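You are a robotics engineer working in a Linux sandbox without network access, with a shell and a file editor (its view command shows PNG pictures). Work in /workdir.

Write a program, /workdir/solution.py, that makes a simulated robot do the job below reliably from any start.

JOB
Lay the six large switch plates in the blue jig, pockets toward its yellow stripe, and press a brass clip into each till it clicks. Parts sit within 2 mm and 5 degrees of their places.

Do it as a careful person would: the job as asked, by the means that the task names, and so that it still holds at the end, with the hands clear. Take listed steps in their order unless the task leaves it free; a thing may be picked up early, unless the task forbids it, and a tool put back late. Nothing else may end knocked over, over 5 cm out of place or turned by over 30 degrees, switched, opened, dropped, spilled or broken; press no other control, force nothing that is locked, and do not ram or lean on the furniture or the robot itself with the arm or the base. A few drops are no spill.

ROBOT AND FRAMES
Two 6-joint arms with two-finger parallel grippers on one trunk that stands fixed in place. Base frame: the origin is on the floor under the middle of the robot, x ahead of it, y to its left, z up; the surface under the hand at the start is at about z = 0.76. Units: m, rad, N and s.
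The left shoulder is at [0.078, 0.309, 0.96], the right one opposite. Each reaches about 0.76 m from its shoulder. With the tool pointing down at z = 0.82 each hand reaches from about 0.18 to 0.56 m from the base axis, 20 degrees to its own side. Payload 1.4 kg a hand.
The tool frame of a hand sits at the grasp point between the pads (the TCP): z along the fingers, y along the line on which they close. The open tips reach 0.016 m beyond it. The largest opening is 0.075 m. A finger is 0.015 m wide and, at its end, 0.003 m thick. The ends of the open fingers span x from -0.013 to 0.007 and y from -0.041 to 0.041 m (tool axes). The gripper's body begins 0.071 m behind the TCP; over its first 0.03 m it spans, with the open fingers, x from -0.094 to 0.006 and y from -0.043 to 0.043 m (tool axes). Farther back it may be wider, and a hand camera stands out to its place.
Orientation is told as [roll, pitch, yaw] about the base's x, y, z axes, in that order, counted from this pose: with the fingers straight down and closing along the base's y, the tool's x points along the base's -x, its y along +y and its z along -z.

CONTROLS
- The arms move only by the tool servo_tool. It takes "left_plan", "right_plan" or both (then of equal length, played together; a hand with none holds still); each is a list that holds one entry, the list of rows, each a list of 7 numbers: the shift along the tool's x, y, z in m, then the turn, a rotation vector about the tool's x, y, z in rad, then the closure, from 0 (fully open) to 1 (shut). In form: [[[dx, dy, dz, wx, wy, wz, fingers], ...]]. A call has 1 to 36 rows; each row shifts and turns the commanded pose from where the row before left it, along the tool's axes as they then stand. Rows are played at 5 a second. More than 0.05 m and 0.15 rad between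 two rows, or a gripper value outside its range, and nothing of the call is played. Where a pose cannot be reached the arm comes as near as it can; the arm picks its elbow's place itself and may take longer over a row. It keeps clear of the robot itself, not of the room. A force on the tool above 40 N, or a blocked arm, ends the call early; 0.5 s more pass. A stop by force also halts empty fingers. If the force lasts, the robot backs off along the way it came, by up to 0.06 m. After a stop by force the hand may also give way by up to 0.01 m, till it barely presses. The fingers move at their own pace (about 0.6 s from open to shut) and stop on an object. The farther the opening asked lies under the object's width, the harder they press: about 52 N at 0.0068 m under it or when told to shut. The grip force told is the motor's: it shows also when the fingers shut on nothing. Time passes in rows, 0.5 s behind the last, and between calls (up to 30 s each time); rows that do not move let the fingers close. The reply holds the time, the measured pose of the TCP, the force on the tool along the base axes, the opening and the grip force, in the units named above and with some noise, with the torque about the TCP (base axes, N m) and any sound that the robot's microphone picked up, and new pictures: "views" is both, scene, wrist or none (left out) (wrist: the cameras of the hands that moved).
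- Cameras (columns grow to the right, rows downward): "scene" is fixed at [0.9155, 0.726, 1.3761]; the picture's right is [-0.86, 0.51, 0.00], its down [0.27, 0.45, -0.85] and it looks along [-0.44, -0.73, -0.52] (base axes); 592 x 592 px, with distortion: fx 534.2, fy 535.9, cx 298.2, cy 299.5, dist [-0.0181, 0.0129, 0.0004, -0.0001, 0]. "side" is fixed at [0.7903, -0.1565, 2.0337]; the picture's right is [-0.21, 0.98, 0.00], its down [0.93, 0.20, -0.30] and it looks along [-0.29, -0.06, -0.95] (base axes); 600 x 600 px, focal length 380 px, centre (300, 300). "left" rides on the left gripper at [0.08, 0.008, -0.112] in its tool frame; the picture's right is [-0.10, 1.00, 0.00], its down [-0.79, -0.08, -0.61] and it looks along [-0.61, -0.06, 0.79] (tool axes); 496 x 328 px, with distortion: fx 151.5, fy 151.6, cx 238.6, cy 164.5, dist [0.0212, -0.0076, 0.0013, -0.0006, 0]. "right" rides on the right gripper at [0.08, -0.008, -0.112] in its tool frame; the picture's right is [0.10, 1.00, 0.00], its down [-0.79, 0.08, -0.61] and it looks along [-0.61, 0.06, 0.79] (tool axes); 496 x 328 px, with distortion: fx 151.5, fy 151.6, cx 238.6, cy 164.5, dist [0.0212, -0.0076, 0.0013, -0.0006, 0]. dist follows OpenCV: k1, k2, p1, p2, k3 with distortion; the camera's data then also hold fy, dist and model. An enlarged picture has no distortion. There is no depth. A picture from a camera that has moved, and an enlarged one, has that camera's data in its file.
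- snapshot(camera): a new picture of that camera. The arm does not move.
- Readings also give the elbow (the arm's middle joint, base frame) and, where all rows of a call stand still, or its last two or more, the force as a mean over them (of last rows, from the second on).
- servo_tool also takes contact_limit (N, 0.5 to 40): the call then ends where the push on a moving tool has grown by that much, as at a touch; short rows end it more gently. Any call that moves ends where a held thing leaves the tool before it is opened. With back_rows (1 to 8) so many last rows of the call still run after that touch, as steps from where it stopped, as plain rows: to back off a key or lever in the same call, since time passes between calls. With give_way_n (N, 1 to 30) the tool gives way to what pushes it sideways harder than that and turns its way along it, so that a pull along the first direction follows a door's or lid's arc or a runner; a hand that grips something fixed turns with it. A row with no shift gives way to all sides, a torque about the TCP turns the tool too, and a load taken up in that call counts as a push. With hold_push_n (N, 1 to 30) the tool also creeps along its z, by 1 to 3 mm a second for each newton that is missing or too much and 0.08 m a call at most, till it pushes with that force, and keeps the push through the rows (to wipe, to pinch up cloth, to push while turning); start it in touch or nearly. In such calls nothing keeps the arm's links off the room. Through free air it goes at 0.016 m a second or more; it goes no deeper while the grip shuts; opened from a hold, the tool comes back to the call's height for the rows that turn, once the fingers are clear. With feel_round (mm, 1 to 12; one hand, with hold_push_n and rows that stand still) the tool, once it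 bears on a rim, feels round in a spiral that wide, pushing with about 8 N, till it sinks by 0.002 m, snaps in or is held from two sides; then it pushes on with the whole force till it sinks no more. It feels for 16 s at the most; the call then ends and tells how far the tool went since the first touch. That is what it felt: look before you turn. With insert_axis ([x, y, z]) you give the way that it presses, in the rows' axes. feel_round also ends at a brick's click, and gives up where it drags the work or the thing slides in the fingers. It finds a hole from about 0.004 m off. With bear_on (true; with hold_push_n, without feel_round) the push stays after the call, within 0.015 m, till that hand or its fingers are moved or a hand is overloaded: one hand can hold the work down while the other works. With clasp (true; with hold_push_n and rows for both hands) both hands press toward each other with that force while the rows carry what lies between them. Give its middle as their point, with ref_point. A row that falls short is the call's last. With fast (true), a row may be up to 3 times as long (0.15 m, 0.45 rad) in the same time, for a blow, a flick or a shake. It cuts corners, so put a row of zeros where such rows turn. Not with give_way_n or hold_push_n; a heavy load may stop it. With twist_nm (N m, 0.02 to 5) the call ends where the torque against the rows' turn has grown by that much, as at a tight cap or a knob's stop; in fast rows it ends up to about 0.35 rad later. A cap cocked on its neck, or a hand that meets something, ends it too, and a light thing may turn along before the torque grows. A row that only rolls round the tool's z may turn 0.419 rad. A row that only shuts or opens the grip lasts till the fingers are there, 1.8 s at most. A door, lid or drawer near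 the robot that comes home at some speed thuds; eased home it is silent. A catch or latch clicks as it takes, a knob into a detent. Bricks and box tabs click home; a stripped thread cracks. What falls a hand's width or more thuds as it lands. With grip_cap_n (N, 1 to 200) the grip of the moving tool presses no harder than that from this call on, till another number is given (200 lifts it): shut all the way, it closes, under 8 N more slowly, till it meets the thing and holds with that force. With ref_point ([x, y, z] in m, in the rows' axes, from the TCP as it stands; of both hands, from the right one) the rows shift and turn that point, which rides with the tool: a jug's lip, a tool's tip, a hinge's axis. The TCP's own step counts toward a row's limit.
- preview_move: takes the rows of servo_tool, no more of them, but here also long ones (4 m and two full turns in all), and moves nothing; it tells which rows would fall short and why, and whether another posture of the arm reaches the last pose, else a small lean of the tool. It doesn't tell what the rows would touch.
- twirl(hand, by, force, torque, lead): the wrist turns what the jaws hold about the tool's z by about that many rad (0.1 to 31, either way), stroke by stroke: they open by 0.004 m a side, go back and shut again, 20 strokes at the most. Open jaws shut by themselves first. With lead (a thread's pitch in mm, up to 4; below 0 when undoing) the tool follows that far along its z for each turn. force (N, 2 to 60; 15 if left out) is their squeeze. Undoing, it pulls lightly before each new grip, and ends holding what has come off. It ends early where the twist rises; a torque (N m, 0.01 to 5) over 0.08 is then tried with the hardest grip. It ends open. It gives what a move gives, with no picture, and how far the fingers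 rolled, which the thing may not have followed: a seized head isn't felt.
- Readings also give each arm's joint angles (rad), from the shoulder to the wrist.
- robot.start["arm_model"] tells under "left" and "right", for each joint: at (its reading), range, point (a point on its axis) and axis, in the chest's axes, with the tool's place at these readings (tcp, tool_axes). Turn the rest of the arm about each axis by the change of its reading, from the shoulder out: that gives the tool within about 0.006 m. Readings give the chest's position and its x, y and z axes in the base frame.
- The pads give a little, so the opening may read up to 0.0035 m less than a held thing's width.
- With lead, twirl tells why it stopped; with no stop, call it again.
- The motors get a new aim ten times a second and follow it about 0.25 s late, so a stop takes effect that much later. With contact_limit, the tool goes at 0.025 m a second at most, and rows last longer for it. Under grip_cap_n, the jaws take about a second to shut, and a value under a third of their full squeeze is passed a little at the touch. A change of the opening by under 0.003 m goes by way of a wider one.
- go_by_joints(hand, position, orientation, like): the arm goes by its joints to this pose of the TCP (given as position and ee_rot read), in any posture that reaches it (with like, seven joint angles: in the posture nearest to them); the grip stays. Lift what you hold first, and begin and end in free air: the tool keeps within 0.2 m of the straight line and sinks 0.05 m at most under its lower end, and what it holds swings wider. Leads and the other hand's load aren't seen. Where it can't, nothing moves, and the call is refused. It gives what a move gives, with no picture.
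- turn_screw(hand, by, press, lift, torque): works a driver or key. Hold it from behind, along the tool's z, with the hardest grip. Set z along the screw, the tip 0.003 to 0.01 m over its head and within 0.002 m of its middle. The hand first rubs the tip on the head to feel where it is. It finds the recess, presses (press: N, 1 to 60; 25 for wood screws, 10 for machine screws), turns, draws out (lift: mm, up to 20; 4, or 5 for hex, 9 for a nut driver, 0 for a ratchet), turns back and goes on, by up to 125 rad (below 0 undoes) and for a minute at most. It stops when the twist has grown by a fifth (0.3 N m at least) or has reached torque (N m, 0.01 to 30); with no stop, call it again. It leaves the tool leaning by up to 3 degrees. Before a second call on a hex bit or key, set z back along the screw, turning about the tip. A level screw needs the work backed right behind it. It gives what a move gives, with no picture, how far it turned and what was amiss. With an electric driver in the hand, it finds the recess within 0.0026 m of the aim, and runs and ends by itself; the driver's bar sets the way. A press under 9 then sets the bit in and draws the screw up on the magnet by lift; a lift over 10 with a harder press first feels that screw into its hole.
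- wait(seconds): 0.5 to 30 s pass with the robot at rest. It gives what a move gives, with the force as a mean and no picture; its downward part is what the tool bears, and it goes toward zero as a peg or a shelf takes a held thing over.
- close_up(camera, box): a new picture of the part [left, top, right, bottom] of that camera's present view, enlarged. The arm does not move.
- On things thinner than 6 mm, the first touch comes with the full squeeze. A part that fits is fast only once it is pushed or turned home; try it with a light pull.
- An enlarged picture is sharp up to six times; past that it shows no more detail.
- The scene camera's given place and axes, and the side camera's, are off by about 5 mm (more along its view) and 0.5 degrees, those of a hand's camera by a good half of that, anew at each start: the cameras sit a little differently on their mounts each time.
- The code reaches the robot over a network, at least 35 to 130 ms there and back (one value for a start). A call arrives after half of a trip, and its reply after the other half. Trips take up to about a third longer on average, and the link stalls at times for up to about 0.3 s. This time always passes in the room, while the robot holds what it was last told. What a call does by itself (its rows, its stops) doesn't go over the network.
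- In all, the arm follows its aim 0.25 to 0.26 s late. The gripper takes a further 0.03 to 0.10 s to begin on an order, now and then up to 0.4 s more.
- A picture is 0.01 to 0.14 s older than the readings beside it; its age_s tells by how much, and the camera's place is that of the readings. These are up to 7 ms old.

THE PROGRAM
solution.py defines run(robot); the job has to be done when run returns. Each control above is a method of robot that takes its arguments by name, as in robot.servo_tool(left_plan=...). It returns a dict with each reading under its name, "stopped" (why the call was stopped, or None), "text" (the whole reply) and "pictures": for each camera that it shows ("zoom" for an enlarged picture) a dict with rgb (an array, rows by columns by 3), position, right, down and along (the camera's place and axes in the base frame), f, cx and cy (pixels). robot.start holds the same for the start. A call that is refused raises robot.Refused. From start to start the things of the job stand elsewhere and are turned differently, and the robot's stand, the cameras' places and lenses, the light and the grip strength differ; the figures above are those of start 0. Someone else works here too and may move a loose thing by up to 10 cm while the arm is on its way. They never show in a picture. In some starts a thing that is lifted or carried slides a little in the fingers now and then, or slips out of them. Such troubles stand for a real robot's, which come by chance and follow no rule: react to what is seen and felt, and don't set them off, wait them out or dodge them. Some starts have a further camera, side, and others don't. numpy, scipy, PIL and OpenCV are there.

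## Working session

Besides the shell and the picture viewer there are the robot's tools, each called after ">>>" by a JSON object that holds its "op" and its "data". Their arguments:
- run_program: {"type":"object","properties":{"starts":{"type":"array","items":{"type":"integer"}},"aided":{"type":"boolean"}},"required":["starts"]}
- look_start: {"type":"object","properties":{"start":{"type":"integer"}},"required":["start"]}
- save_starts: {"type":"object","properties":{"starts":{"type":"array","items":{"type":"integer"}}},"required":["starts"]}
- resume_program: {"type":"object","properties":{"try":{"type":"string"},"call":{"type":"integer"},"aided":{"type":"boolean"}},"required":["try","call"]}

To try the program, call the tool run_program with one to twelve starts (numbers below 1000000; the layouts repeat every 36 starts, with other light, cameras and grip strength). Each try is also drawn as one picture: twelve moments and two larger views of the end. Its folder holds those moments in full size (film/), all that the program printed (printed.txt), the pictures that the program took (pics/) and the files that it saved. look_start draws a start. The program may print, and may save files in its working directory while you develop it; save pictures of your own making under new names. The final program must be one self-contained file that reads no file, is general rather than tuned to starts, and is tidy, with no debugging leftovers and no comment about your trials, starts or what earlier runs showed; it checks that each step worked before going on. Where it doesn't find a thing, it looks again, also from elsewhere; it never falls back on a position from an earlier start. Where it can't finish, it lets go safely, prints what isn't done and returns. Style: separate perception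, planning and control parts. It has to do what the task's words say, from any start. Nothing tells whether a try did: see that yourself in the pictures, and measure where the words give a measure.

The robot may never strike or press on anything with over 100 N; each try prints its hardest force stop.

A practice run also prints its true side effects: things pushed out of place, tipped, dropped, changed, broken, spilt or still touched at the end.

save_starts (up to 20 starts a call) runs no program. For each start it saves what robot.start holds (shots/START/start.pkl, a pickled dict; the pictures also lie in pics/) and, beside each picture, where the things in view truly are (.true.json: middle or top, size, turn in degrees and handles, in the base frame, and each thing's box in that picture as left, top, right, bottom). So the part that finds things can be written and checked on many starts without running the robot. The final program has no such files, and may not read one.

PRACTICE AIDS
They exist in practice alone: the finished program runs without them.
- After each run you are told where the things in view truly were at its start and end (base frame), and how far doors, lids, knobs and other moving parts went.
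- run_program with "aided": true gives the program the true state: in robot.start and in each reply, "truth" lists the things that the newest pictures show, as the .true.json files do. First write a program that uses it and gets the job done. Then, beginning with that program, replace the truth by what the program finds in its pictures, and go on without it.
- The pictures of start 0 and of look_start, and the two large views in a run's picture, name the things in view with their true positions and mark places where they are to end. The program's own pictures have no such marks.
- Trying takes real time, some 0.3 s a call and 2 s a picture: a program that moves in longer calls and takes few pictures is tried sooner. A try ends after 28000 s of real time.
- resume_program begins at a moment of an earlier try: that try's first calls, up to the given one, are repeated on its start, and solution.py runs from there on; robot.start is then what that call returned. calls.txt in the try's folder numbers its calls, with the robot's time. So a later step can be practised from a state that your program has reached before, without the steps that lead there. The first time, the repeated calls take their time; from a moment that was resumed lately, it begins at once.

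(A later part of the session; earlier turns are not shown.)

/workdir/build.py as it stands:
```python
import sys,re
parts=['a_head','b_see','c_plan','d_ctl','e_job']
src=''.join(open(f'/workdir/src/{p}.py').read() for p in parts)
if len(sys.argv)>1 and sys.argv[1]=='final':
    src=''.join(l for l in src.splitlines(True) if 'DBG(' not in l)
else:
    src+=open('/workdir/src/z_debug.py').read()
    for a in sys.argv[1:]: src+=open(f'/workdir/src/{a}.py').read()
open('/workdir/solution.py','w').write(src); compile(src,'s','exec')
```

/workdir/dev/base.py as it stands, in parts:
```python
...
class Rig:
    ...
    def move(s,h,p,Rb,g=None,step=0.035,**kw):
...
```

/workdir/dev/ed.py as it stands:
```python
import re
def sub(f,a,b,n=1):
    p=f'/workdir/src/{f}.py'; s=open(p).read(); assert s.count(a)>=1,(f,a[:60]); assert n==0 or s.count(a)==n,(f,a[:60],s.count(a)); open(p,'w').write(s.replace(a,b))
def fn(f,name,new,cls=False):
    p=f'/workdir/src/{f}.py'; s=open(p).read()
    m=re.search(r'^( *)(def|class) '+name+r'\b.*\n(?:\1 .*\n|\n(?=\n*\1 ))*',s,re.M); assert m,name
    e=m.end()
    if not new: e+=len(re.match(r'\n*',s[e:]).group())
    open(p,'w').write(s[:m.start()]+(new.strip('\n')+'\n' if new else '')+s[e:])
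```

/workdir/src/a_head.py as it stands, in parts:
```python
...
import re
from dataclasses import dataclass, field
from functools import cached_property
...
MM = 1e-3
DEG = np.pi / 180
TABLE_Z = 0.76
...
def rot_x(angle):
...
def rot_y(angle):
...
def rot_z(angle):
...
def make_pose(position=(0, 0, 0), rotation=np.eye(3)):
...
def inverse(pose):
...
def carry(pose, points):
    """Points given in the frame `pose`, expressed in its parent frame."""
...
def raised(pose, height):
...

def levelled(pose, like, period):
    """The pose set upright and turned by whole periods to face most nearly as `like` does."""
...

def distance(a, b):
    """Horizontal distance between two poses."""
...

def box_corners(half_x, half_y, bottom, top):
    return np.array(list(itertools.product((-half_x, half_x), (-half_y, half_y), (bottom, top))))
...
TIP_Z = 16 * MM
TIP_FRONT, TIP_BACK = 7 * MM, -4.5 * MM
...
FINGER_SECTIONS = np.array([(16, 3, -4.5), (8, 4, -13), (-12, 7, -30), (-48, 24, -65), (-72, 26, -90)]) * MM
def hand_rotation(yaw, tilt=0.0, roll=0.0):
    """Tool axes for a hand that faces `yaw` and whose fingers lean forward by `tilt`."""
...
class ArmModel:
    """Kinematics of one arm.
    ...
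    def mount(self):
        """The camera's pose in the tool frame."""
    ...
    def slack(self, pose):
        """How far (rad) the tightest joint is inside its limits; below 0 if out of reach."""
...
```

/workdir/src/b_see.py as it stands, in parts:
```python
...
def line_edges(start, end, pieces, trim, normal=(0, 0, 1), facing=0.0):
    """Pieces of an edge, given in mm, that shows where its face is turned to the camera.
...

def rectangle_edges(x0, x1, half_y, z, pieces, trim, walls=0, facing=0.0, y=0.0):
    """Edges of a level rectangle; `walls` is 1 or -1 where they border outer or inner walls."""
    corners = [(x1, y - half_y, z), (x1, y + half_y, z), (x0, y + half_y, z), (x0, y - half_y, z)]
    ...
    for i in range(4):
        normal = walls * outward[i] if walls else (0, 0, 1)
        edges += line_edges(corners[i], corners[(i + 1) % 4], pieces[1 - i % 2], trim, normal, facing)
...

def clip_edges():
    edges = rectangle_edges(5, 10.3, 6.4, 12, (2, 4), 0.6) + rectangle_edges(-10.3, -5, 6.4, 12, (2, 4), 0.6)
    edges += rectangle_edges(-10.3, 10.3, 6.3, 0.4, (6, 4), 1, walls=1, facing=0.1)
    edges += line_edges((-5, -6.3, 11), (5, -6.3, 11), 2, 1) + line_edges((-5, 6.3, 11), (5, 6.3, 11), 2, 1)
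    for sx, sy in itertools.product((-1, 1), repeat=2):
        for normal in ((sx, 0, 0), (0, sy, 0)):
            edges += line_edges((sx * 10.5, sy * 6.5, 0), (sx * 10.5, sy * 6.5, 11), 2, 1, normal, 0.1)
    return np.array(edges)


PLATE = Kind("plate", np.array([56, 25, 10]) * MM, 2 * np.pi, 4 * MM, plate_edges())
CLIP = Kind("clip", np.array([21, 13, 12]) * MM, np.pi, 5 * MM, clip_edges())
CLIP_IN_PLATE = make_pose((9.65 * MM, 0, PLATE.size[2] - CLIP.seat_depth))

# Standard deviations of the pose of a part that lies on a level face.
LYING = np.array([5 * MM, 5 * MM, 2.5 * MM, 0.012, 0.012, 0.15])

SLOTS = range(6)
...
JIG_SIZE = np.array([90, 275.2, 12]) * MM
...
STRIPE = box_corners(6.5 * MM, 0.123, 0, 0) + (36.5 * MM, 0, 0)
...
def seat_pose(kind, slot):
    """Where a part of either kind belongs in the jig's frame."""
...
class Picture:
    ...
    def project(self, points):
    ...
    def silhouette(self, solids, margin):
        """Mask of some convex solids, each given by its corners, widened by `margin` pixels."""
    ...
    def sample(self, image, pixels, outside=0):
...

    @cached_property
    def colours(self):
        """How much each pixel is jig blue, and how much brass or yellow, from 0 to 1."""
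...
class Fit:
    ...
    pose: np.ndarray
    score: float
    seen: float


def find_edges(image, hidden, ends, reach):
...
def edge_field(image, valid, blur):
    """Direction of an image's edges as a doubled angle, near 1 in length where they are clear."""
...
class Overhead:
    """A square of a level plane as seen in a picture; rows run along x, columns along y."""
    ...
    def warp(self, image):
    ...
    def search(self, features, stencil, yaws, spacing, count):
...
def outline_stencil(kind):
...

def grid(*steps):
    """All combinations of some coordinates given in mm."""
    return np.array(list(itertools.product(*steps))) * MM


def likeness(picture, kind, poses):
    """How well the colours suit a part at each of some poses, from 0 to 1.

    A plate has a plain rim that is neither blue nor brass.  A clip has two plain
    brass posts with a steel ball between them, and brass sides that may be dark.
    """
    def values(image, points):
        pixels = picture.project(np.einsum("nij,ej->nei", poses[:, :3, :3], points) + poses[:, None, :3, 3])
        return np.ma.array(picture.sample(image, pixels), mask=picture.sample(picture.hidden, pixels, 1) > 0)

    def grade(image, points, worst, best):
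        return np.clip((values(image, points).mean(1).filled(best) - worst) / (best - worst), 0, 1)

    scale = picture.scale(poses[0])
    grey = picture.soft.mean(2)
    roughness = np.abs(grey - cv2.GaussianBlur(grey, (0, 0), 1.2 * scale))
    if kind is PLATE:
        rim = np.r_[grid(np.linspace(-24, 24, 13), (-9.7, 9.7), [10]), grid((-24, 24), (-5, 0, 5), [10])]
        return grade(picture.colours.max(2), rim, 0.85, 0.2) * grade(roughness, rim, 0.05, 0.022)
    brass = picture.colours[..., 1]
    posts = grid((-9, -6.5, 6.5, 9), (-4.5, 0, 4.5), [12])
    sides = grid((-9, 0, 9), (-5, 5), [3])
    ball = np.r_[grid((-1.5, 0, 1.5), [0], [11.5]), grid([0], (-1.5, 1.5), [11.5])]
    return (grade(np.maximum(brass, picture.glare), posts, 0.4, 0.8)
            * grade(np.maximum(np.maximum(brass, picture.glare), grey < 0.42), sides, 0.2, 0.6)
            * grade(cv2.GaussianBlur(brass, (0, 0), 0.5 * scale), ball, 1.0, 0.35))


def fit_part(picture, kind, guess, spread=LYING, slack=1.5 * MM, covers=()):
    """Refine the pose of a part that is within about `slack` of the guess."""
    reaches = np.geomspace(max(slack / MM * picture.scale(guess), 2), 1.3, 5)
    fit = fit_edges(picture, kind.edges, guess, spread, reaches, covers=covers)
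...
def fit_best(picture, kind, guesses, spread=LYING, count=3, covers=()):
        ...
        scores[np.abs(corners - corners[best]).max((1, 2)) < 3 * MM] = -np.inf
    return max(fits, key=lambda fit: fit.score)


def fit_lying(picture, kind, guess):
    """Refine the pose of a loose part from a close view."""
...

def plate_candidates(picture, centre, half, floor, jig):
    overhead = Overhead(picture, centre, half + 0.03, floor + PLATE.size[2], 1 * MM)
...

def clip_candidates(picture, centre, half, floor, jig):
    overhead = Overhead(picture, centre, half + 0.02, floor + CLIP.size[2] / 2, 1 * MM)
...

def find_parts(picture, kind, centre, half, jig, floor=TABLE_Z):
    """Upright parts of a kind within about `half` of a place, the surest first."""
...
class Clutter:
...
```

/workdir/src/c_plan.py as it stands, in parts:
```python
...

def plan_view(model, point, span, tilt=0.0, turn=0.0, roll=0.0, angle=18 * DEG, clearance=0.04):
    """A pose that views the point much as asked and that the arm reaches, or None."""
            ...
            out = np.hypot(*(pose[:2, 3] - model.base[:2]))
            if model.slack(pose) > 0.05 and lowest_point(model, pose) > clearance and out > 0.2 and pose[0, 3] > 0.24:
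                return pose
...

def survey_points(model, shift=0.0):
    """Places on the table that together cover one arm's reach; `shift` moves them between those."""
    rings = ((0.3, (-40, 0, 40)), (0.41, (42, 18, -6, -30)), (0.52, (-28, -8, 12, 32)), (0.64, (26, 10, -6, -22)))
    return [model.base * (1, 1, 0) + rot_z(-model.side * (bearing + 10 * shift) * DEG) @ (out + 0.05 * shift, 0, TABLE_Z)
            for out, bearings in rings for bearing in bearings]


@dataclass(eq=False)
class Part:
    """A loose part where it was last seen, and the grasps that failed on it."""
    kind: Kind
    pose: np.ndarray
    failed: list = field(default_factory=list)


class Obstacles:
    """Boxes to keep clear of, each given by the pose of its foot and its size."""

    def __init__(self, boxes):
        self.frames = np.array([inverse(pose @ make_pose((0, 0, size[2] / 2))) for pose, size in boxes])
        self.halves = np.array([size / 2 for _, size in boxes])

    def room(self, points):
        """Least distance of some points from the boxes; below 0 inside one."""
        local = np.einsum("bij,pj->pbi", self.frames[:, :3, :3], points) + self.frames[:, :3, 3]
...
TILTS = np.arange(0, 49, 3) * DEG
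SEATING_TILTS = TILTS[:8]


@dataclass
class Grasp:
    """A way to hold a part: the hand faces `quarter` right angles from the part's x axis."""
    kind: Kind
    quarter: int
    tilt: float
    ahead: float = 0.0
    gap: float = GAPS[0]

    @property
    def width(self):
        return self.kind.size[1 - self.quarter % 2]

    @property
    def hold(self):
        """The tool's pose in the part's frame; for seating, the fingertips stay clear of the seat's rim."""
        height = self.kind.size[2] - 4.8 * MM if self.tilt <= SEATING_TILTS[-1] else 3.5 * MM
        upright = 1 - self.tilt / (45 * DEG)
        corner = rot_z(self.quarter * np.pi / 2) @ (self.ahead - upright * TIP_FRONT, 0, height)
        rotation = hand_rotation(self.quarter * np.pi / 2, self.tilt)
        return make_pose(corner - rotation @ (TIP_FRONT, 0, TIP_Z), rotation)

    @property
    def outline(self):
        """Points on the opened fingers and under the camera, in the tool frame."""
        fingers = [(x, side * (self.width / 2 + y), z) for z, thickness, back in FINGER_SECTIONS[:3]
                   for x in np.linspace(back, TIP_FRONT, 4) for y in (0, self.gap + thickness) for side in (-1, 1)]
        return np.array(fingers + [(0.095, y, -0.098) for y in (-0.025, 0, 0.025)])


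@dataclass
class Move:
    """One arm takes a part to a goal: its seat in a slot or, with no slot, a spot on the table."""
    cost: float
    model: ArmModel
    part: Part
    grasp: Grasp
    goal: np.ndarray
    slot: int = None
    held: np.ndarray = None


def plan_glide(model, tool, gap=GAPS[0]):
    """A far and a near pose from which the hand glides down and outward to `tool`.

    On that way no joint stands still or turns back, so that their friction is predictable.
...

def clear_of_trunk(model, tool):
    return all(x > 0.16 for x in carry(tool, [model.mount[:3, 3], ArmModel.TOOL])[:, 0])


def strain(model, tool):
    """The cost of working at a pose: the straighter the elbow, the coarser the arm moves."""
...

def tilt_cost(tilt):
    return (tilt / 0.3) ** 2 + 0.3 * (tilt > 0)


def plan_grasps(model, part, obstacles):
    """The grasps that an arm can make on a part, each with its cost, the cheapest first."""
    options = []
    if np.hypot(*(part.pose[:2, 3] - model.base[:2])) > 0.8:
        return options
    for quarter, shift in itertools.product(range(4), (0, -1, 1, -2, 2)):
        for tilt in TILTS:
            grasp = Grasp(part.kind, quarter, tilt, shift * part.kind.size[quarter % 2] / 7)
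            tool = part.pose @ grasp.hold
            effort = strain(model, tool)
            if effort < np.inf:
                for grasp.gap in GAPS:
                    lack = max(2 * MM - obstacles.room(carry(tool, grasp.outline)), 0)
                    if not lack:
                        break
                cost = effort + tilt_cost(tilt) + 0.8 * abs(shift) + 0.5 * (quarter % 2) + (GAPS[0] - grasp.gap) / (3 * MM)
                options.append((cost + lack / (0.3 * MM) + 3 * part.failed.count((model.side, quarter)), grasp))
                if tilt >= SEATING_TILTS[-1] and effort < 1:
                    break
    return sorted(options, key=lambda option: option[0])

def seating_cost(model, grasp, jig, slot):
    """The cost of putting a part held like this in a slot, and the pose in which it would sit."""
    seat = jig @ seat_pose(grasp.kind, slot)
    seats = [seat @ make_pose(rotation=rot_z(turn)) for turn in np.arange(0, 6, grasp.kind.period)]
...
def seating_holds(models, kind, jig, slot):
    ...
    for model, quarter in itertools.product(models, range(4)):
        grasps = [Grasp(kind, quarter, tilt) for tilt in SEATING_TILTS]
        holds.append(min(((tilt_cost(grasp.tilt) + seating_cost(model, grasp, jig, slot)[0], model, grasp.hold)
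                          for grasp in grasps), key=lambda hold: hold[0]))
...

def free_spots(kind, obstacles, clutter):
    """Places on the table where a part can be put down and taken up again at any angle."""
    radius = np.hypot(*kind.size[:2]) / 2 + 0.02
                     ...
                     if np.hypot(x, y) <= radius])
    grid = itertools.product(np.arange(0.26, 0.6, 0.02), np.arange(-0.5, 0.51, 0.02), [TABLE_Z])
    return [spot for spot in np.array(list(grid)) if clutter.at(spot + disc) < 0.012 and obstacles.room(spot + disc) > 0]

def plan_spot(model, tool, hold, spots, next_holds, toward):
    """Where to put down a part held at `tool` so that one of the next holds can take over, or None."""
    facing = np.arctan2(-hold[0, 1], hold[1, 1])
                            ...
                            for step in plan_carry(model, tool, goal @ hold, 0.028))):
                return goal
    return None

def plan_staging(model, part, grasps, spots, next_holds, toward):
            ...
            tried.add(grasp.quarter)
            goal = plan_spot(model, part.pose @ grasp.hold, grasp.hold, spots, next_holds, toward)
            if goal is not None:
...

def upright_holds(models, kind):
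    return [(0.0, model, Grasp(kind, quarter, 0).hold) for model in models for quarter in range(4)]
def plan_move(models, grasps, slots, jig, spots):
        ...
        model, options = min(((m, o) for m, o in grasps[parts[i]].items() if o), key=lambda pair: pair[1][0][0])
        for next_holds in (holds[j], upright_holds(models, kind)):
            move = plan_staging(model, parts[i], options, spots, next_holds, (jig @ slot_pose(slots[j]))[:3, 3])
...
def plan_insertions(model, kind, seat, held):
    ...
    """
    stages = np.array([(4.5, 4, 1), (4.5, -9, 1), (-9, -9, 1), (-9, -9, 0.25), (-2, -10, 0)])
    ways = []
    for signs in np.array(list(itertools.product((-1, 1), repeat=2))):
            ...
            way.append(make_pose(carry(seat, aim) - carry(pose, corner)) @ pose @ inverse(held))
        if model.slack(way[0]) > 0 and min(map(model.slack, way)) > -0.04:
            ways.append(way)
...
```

View /workdir/pics/m.png

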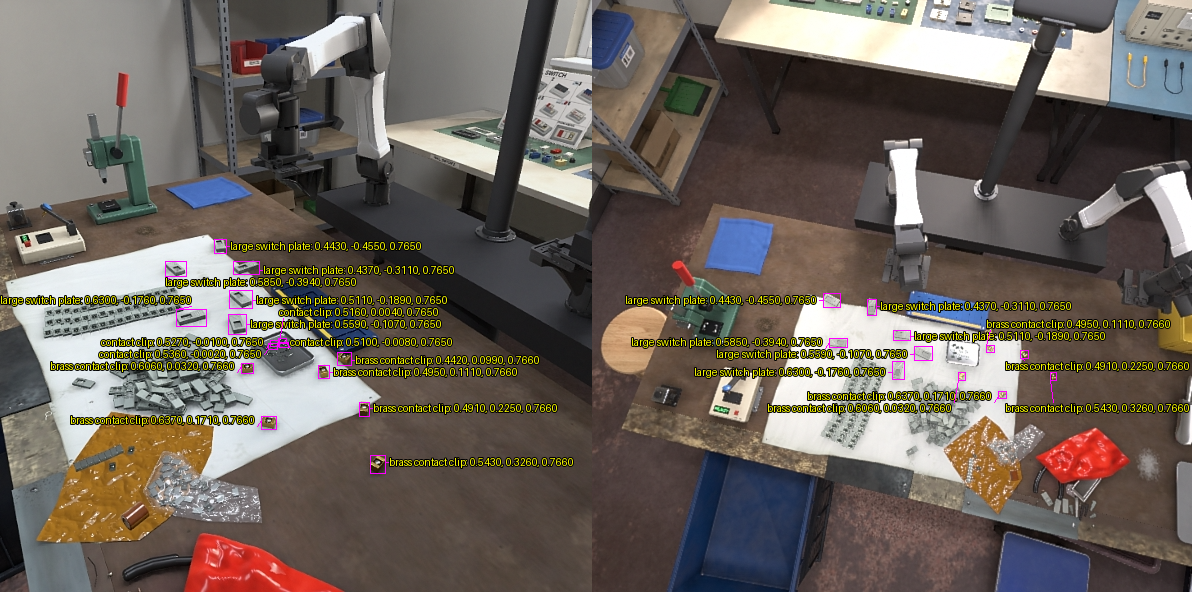

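```bash
cd /workdir && rm -rf src_v3 && cp -r src src_v3 && cat > /tmp/e4.py <<'EOF'
exec(open('/workdir/dev/ed.py').read())
# ---------------- perception
sub('a_head','''def levelled(pose, like, period):''','''def lying_frame(pose, size):
    """The frame of the face that a box lies on, and the box's size along that frame's axes."""
    turns = [rot_x(quarter * np.pi / 2) for quarter in range(4)] + [rot_y(np.pi / 2), rot_y(-np.pi / 2)]
    turn = max(turns, key=lambda turn: pose[2, :3] @ turn[:, 2])
    turned = np.abs(turn.T) @ size
    return pose @ make_pose((0, 0, size[2] / 2), turn) @ make_pose((0, 0, -turned[2] / 2)), turned


def levelled(pose, like, period):''')
sub('a_head','''def box_corners(half_x, half_y, bottom, top):''','''def grid(*steps):
    """All combinations of some coordinates given in mm."""
    return np.array(list(itertools.product(*steps))) * MM


def box_corners(half_x, half_y, bottom, top):''')
fn('b_see','grid','')
fn('b_see','clip_edges','''
def clip_edges():
    edges = rectangle_edges(5, 10.3, 6.4, 12, (2, 4), 0.6) + rectangle_edges(-10.3, -5, 6.4, 12, (2, 4), 0.6)
    edges += rectangle_edges(-10.3, 10.3, 6.3, 0.4, (6, 4), 1, walls=1, facing=0.1)
    edges += rectangle_edges(-10.3, 10.3, 6.3, 0.4, (6, 4), 1, face=-1, facing=0.1)
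    for sign in (-1, 1):
        edges += line_edges((-5, sign * 6.3, 11), (5, sign * 6.3, 11), 2, 1)
        edges += line_edges((-5, sign * 6.4, 11), (5, sign * 6.4, 11), 2, 1, (0, sign, 0), 0.5)
        edges += line_edges((sign * 10.4, -6.4, 12), (sign * 10.4, 6.4, 12), 2, 1, (sign, 0, 0), 0.5)
    for sx, sy in itertools.product((-1, 1), repeat=2):
        edges += line_edges((sx * 5, sy * 6.4, 12), (sx * 10.4, sy * 6.4, 12), 1, 0.6, (0, sy, 0), 0.5)
        for normal in ((sx, 0, 0), (0, sy, 0)):
            edges += line_edges((sx * 10.5, sy * 6.5, 0), (sx * 10.5, sy * 6.5, 11), 2, 1, normal, 0.1)
    return np.array(edges)
''')
sub('b_see','''def rectangle_edges(x0, x1, half_y, z, pieces, trim, walls=0, facing=0.0, y=0.0):
    """Edges of a level rectangle; `walls` is 1 or -1 where they border outer or inner walls."""''','''def rectangle_edges(x0, x1, half_y, z, pieces, trim, walls=0, face=1, facing=0.0, y=0.0):
    """Edges of a level rectangle that show with its top or bottom `face`, or with its outer or inner `walls` (1, -1)."""''')
sub('b_see','if walls else (0, 0, 1)','if walls else (0, 0, face)')
sub('b_see','''# Standard deviations of the pose of a part that lies on a level face.
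LYING = np.array([5 * MM, 5 * MM, 2.5 * MM, 0.012, 0.012, 0.15])
''','''# Standard deviations of the pose of a part that stands on the table, and of one that lies anyhow.
UPRIGHT = np.array([5 * MM, 5 * MM, 2.5 * MM, 0.012, 0.012, 0.15])
ASKEW = np.array([6 * MM, 6 * MM, 6 * MM, 0.2, 0.2, 0.2])
''')
sub('b_see','spread=LYING','spread=UPRIGHT',0)
sub('b_see','''    score: float
    seen: float
''','''    score: float
    seen: float
    askew: bool = False
''')
sub('b_see','''    @cached_property
    def glare(self):''','''    def slid(self, pose, rise):
        """The pose moved along its line of sight until it is `rise` higher."""
        sight = pose[:3, 3] - self.pose[:3, 3]
        return make_pose(sight * rise / sight[2]) @ pose

    @cached_property
    def grey(self):
        return self.soft.mean(2)

    @cached_property
    def glare(self):''')
fn('b_see','likeness','''
def likeness(picture, kind, poses):
    """How well the colours suit a part at each of some poses, from 0 to 1.

    A plate has a plain rim that is neither blue nor brass.  A clip is brass, which may
    glare or look dark; its top has a steel ball between two posts, and its other faces are plain.
    """
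    def grade(image, points, worst, best, normal=None, facing=0.0):
        pixels = picture.project(np.einsum("nij,ej->nei", poses[:, :3, :3], points) + poses[:, None, :3, 3])
        values = np.ma.array(picture.sample(image, pixels), mask=picture.sample(picture.hidden, pixels, 1) > 0)
        grades = np.clip((values.mean(1).filled(best) - worst) / (best - worst), 0, 1)
        return grades if normal is None else np.where(sight @ normal > facing, grades, 1)

    sight = np.einsum("nij,ni->nj", poses[:, :3, :3], picture.pose[:3, 3] - poses[:, :3, 3])
    sight /= np.linalg.norm(sight, axis=1, keepdims=True)
    scale = picture.scale(poses[0])
    roughness = np.abs(picture.grey - cv2.GaussianBlur(picture.grey, (0, 0), 1.2 * scale))
    if kind is PLATE:
        rim = np.r_[grid(np.linspace(-24, 24, 13), (-9.7, 9.7), [10]), grid((-24, 24), (-5, 0, 5), [10])]
        return grade(picture.colours.max(2), rim, 0.85, 0.2) * grade(roughness, rim, 0.05, 0.022)
    brass = picture.colours[..., 1]
    bright = np.maximum(brass, picture.glare)
    ball = np.r_[grid((-1.5, 0, 1.5), [0], [11.5]), grid([0], (-1.5, 1.5), [11.5])]
    grades = (grade(np.maximum(bright, picture.grey < 0.42), grid((-9, 0, 9), (-5, 5), [3]), 0.2, 0.6)
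              * grade(bright, grid((-9, -6.5, 6.5, 9), (-4.5, 0, 4.5), [12]), 0.4, 0.8, (0, 0, 1), 0.3)
              * grade(cv2.GaussianBlur(brass, (0, 0), 0.5 * scale), ball, 1.0, 0.35, (0, 0, 1), 0.45))
    for normal in np.array([(1, 0, 0), (-1, 0, 0), (0, 1, 0), (0, -1, 0), (0, 0, -1)]):
        face = grid(*[[side] if side else (-0.45, 0, 0.45) for side in normal]) / MM * kind.size / 2
        grades *= grade(roughness, face + (0, 0, kind.size[2] / 2), 0.06, 0.025, normal, 0.5)
    return grades
''')
sub('b_see','''(6)], ''','''''',0) if False else None
fn('b_see','fit_lying','''
def fit_lying(picture, kind, guess, askew):
    """Refine the pose of a loose part from a close view."""
    steps = np.arange(-6, 7) * MM
    turns = around(make_pose(guess[:3, 3]), steps, steps, np.array([-4, -1, 2]) * MM, [0], [0], (-0.07, 0, 0.07))
    return fit_best(picture, kind, turns @ make_pose(rotation=guess[:3, :3]), ASKEW if askew else UPRIGHT)
''')
fn('b_see','plate_candidates','''
def plate_candidates(picture, centre, half, floor, known):
    """Poses at which the outline of a plate seems to show, outside some known solids."""
    overhead = Overhead(picture, centre, half + 0.03, floor + PLATE.size[2], 1 * MM)
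    unknown = overhead.warp(picture.silhouette(known, 2)) == 0
    edges = edge_field(overhead.warp(picture.soft), overhead.valid, 0.8) * unknown[..., None]
    calm = np.clip(1.6 - 2 * cv2.blur(np.linalg.norm(edges, axis=2), (25, 25)), 0, 1)
    pale = cv2.dilate(1 - overhead.warp(picture.colours.max(2)), np.ones((5, 5)))
    yaws = np.arange(0, 360, 5) * DEG
    matches = overhead.search(edges * (calm * pale)[..., None], outline_stencil(PLATE), yaws, 0.012, 8)
    return [raised(pose, -PLATE.size[2]) for score, pose in matches if score > 0.15]
''')
fn('b_see','clip_candidates','''
def clip_candidates(picture, centre, half, floor, known):
    """Places of spots of brass, outside some known solids."""
    overhead = Overhead(picture, centre, half + 0.02, floor + CLIP.size[2] / 2, 1 * MM)
    brass = overhead.warp(picture.colours[..., 1] * (picture.silhouette(known, 2) == 0))
    spots = cv2.GaussianBlur(brass, (0, 0), 6) - cv2.GaussianBlur(brass, (0, 0), 16)
    peaks = overhead.peaks(spots, 0.014, 10)
    return [make_pose((*overhead.points[cell][:2], floor)) for cell, score in peaks if score > 0.12]
''')
fn('b_see','find_parts','''
def best_of(fits):
    return max(fits, key=lambda fit: fit.score)


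def either_way(picture, fit, spread):
    """A plate's fit or the one turned round about the pocket, which may suit a partly hidden plate better."""
    turned = fit.pose @ make_pose((2 * CLIP_IN_PLATE[0, 3], 0, 0), rot_z(np.pi))
    return best_of([fit, fit_part(picture, PLATE, turned, spread)])


def upright_plates(picture, centre, half, known):
    steps = np.arange(-3, 4) * 1.2 * MM
    for start in plate_candidates(picture, centre, half, TABLE_Z, known):
        guesses = around(start, steps, steps, [0], [0], [0], (-0.05, 0, 0.05, np.pi))
        yield either_way(picture, fit_best(picture, PLATE, guesses, count=2), UPRIGHT)


def upright_clips(picture, centre, half, known):
    steps = np.arange(-7, 8) * 1.2 * MM
    for start in clip_candidates(picture, centre, half, TABLE_Z, known):
        guesses = around(start, steps, steps, [0], [0], [0], np.arange(0, 180, 10) * DEG)
        yield fit_best(picture, CLIP, guesses, count=2)


def askew_plates(picture, centre, half, known):
    steps, top = np.arange(-2, 3) * 1.8 * MM, make_pose((0, 0, PLATE.size[2]))
    for start in plate_candidates(picture, centre, half, TABLE_Z + 10 * MM, known)[:5]:
        guesses = [around(picture.slid(start @ top, rise) @ make_pose(rotation=rot_z(turn)), steps, steps, [0],
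                          np.arange(-2, 3) * 0.2, np.arange(-3, 4) * 0.12, (-0.08, 0, 0.08)) @ inverse(top)
                   for rise in (-6 * MM, 5 * MM) for turn in (0, np.pi)]
        fit = best_of(fit_best(picture, PLATE, some, ASKEW, 2) for some in guesses)
        yield either_way(picture, fit_part(picture, PLATE, fit.pose, ASKEW, 2.5 * MM), ASKEW)


def askew_clips(picture, centre, half, known):
    steps, middle = np.arange(-4, 5) * 1.6 * MM, make_pose((0, 0, CLIP.size[2] / 2))
    tumbles = [rot_y(pitch) @ rot_x(roll) for pitch in (-0.4, 0, 0.4) for roll in np.linspace(0, np.pi, 9)]
    tumbles += [rot_y(pitch) for pitch in np.linspace(0.8, 2.35, 5)]
    for start in clip_candidates(picture, centre, half, TABLE_Z + 9 * MM, known)[:3]:
        turns = around(start @ middle, steps, steps, [0], [0], [0], np.arange(0, 360, 12) * DEG)
        fit = best_of(fit_best(picture, CLIP, turns @ make_pose(rotation=tumble) @ inverse(middle), ASKEW, 1)
                      for tumble in tumbles)
        yield best_of([fit, fit_part(picture, CLIP, fit.pose, ASKEW)])


def distinct(kind, fits):
    """The convincing ones among some fits, one for each part."""
    found = []
    for fit in sorted(fits, key=lambda fit: 0.08 * fit.askew - fit.score):
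        if fit.score > 0.6 and fit.seen > 0.8 and all(distance(fit.pose, f.pose) > 0.9 * kind.size[1] for f in found):
            found.append(fit)
    return found


def find_parts(picture, kind, centre, half, jig, filled, askew):
    """Loose parts of a kind within about `half` of a place: upright on the table or, if `askew`, lying anyhow."""
    def clear_of_jig(pose):
        corners = [picture.slid(make_pose(point), jig[2, 3] - point[2])[:3, 3] for point in carry(pose, kind.corners)]
        return (np.abs(carry(inverse(jig), corners))[1::2, :2] > JIG_SIZE[:2] / 2).any(1).all()

    upright, anyhow = (upright_plates, askew_plates) if kind is PLATE else (upright_clips, askew_clips)
    seats = [jig @ seat_pose(kind, slot) for slot in filled]
    known = [carry(jig, STRIPE)] + [carry(seat, kind.corners) for seat in seats]
    fits = distinct(kind, [fit for fit in upright(picture, centre, half, known) if clear_of_jig(fit.pose)])
    if askew:
        known += [carry(fit.pose, kind.corners) for fit in fits if fit.score > 0.8]
        fits += [replace(fit, askew=True) for fit in anyhow(picture, centre, half, known)
                 if -8 * MM < carry(fit.pose, kind.corners)[:, 2].min() - TABLE_Z < 0.03]
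    return [fit for fit in distinct(kind, fits) if all(distance(fit.pose, seat) > 8 * MM for seat in seats)]
''')
sub('b_see','return max(fits, key=lambda fit: fit.score)\n\n\ndef fit_lying','return best_of(fits)\n\n\ndef fit_lying')
sub('a_head','from dataclasses import dataclass, field','from dataclasses import dataclass, field, replace')

# ---------------- planning
sub('c_plan','''and out > 0.2 and pose[0, 3] > 0.24:''','''and out > 0.2 and clear_of_trunk(model, pose):''')
fn('c_plan','clear_of_trunk','')
sub('c_plan','''def plan_view(model''','''def clear_of_trunk(model, tool):
    return all(x > 0.16 or abs(y) > 0.42 for x, y, _ in carry(tool, [model.mount[:3, 3], ArmModel.TOOL]))


def plan_view(model''')
fn('c_plan','survey_points','''
def survey_points(model, shift=0.0):
    """Places on the table that together cover one arm's reach; `shift` moves them between those."""
    rings = ((0.3, (-50, -15, 20, 55)), (0.41, (42, 18, -6, -30)), (0.52, (-28, -8, 12, 32)), (0.64, (26, 10, -6, -22)))
    return [model.base * (1, 1, 0) + rot_z(-model.side * (bearing + 10 * shift) * DEG) @ (out + 0.05 * shift, 0, TABLE_Z)
            for out, bearings in rings for bearing in bearings]


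def points_round(place, turn):
    """Places to look at for a part that may have been moved."""
    return [place + rot_z(turn + quarter * np.pi / 2) @ (0.075, 0, 0) for quarter in range(4)]


def points_along(start, end):
    """Places to look at for a part that left the fingers on the way between two others, the last first."""
    return list(np.linspace(end, start, int(np.linalg.norm(end - start) / 0.07) + 2))
''')
fn('c_plan','Part','''
class Part:
    """A loose part where it was last seen, whether it lies askew, and the grasps that failed on it."""
    kind: Kind
    pose: np.ndarray
    askew: bool = False
    failed: list = field(default_factory=list)

    @property
    def foot(self):
        return lying_frame(self.pose, self.kind.size)[0]

    @property
    def size(self):
        return lying_frame(self.pose, self.kind.size)[1]
''')
fn('c_plan','Grasp','''
class Grasp:
    """A way to hold a box of some size: the hand faces `quarter` right angles from its x axis."""
    size: np.ndarray
    quarter: int
    tilt: float
    ahead: float = 0.0
    deep: bool = False
    gap: float = GAPS[0]

    @property
    def width(self):
        return self.size[1 - self.quarter % 2]

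    @property
    def height(self):
        """Height of the fingertips above the foot; unless deep, they stay clear of a seat's rim."""
        return 3.5 * MM if self.deep else self.size[2] - 4.8 * MM

    @property
    def hold(self):
        """The tool's pose in the frame of the foot."""
        back = TIP_FRONT * min(1 - self.tilt / (45 * DEG), 1)
        height = self.height + (TIP_FRONT - TIP_BACK) * max(-np.sin(self.tilt), 0)
        corner = rot_z(self.quarter * np.pi / 2) @ (self.ahead - back, 0, height)
        rotation = hand_rotation(self.quarter * np.pi / 2, self.tilt)
        return make_pose(corner - rotation @ (TIP_FRONT, 0, TIP_Z), rotation)

    @property
    def outline(self):
        """Points on the opened fingers, the gripper's body and the camera, in the tool frame."""
        fingers = [(x, side * (self.width / 2 + y), z) for z, thickness, back in FINGER_SECTIONS[:3]
                   for x in np.linspace(back, TIP_FRONT, 4) for y in (0, self.gap + thickness) for side in (-1, 1)]
        return np.r_[fingers, grid((-94, 6), (-43, 43), [-71]), grid([95], (-25, 0, 25), [-98])]
''')
fn('c_plan','Move','''
class Move:
    """One arm takes a part to its seat in a slot or, with no slot, to a spot on the table.

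    `goal` is the part's pose in the seat, or else the tool's pose at the spot.
    """
    cost: float
    model: ArmModel
    part: Part
    grasp: Grasp
    goal: np.ndarray
    slot: int = None
    held: np.ndarray = None
''')
sub('c_plan','''def tilt_cost(tilt):
    return (tilt / 0.3) ** 2 + 0.3 * (tilt > 0)
''','''def tilt_cost(tilt):
    return (tilt / 0.3) ** 2 + 0.3 * (tilt > 0)


def fit_fingers(grasp, tool, obstacles):
    """Open a grasp as wide as its surroundings allow; gives the cost of the narrowness."""
    for grasp.gap in GAPS:
        lack = max(2 * MM - obstacles.room(carry(tool, grasp.outline)), 0)
        if not lack:
            break
    return (GAPS[0] - grasp.gap) / (3 * MM) + lack / (0.3 * MM)
''')
fn('c_plan','plan_grasps','''
def plan_grasps(model, part, obstacles):
    """The grasps that an arm can make on a part, each with its cost, the cheapest first."""
    foot, size, options = part.foot, part.size, []
    if np.hypot(*(foot[:2, 3] - model.base[:2])) > 0.8:
        return options
    for quarter, shift, deep in itertools.product(range(4), (0, -1, 1, -2, 2), {False, part.askew}):
        for tilt in TILTS:
            grasp = Grasp(size, quarter, tilt, shift * size[quarter % 2] / 7, deep or tilt > SEATING_TILTS[-1])
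            tool = foot @ grasp.hold
            effort = strain(model, tool)
            if effort < np.inf:
                cost = effort + tilt_cost(tilt) + fit_fingers(grasp, tool, obstacles) + 0.8 * abs(shift)
                cost += 0.5 * (quarter % 2) + 2 * (part.askew and not deep) + 3 * part.failed.count((model.side, quarter))
                options.append((cost, grasp))
                if tilt >= SEATING_TILTS[-1] and effort < 1:
                    break
    return sorted(options, key=lambda option: option[0])
''')
sub('c_plan','''def seating_cost(model, grasp, jig, slot):''','''def seating_cost(model, kind, grasp, jig, slot):''')
sub('c_plan','grasp.kind','kind',0)
sub('c_plan','seating_cost(model, grasp, jig, slot)\n            if','seating_cost(model, part.kind, grasp, jig, slot)\n            if')
sub('c_plan','''        grasps = [Grasp(kind, quarter, tilt) for tilt in SEATING_TILTS]
        holds.append(min(((tilt_cost(grasp.tilt) + seating_cost(model, grasp, jig, slot)[0], model, grasp.hold)''','''        grasps = [Grasp(kind.size, quarter, tilt) for tilt in SEATING_TILTS]
        holds.append(min(((tilt_cost(grasp.tilt) + seating_cost(model, kind, grasp, jig, slot)[0], model, grasp.hold)''')
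sub('c_plan','''def free_spots(kind, obstacles, clutter):
    """Places on the table where a part can be put down and taken up again at any angle."""''','''def free_spots(kind, obstacles, clutter, jig):
    """Places near the jig where a part can be put down and taken up again at any angle."""''')
sub('c_plan','''    grid = itertools.product(np.arange(0.26, 0.6, 0.02), np.arange(-0.5, 0.51, 0.02), [TABLE_Z])
    return [spot for spot in np.array(list(grid)) if clutter.at(spot + disc) < 0.012 and obstacles.room(spot + disc) > 0]''','''    spots = grid(np.arange(260, 600, 20), np.arange(-420, 421, 20), [0]) + (0, jig[1, 3], TABLE_Z)
    return [spot for spot in spots if clutter.at(spot + disc) < 0.012 and obstacles.room(spot + disc) > 0]''')
sub('c_plan','''    """Where to put down a part held at `tool` so that one of the next holds can take over, or None."""''','''    """The tool pose that puts down a part now held at `tool` where one of the next holds can take over, or None."""''')
sub('c_plan','''                return goal
''','''                return goal @ hold
''')
sub('c_plan','plan_spot(model, part.pose @ grasp.hold','plan_spot(model, part.foot @ grasp.hold')
fn('c_plan','upright_holds','''
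def upright_holds(models, size):
    return [(0.0, model, Grasp(size, quarter, 0).hold) for model in models for quarter in range(4)]


def righting_grasps(part):
    """Pairs of a grasp and a hold at release that roll a tipped part toward its foot."""
    top = part.foot[:3, :3].T @ part.pose[:3, 2]
    for quarter, tilts in itertools.product(range(4), (RIGHTING_TILTS, RIGHTING_TILTS[::-1])):
        toward = top @ rot_z(quarter * np.pi / 2)[:, 0] * np.sign(tilts[0])
        if toward < -0.5 or top[2] < -0.5 and quarter % 2:
            yield Grasp(part.size, quarter, tilts[0], deep=True), Grasp(part.size, quarter, tilts[1], deep=True).hold


def plan_rescue(models, part, obstacles, spots):
    """A move that takes a part that lies askew to a free spot, rolling it over if it has tipped; or None."""
    place, righting = part.pose[:3, 3], list(righting_grasps(part))
    for (grasp, release), model in itertools.product(righting, models):
        tool = part.foot @ grasp.hold
        if strain(model, tool) + fit_fingers(grasp, tool, obstacles) + 2 * len(part.failed) < 3:
            goal = plan_spot(model, tool, release, spots, upright_holds(models, part.size), place)
            if goal is not None:
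                return Move(0.0, model, part, grasp, goal)
    next_holds = [(0.0, model, grasp.hold) for model in models for grasp, _ in righting]
    moves = [plan_staging(model, part, plan_grasps(model, part, obstacles), spots,
                          next_holds or upright_holds(models, part.size), place) for model in models]
    return min(filter(None, moves), key=lambda move: move.cost, default=None)
''')
sub('c_plan','upright_holds(models, kind))','upright_holds(models, kind.size))')
sub('c_plan','''SEATING_TILTS = TILTS[:8]
''','''SEATING_TILTS = TILTS[:8]
RIGHTING_TILTS = np.array([44, -25]) * DEG
''')
sub('c_plan','''    stages = np.array([(4.5, 4, 1), (4.5, -9, 1), (-9, -9, 1), (-9, -9, 0.25), (-2, -10, 0)])
''','''    pull = 15 if kind is PLATE else 10
    stages = np.array([(4.5, 4, 1), (4.5, -9, 1), (-pull, -9, 1), (-pull, -9, 0.25), (-3, -10, 0)])
''')
sub('c_plan','min(map(model.slack, way)) > -0.04','model.slack(way[-1]) > -0.04')
EOF
python3 /tmp/e4.py && python3 build.py && sed -n '/^def plan_carry/,/^def plan_insertions/p' src/c_plan.py | head -3
```

```text
def plan_carry(model, start, goal, height):
    """Tool poses that lift a held part, take it across level, and end `height` over the goal."""
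    turns = [model.motors(pose) for pose in (start, goal)]
```

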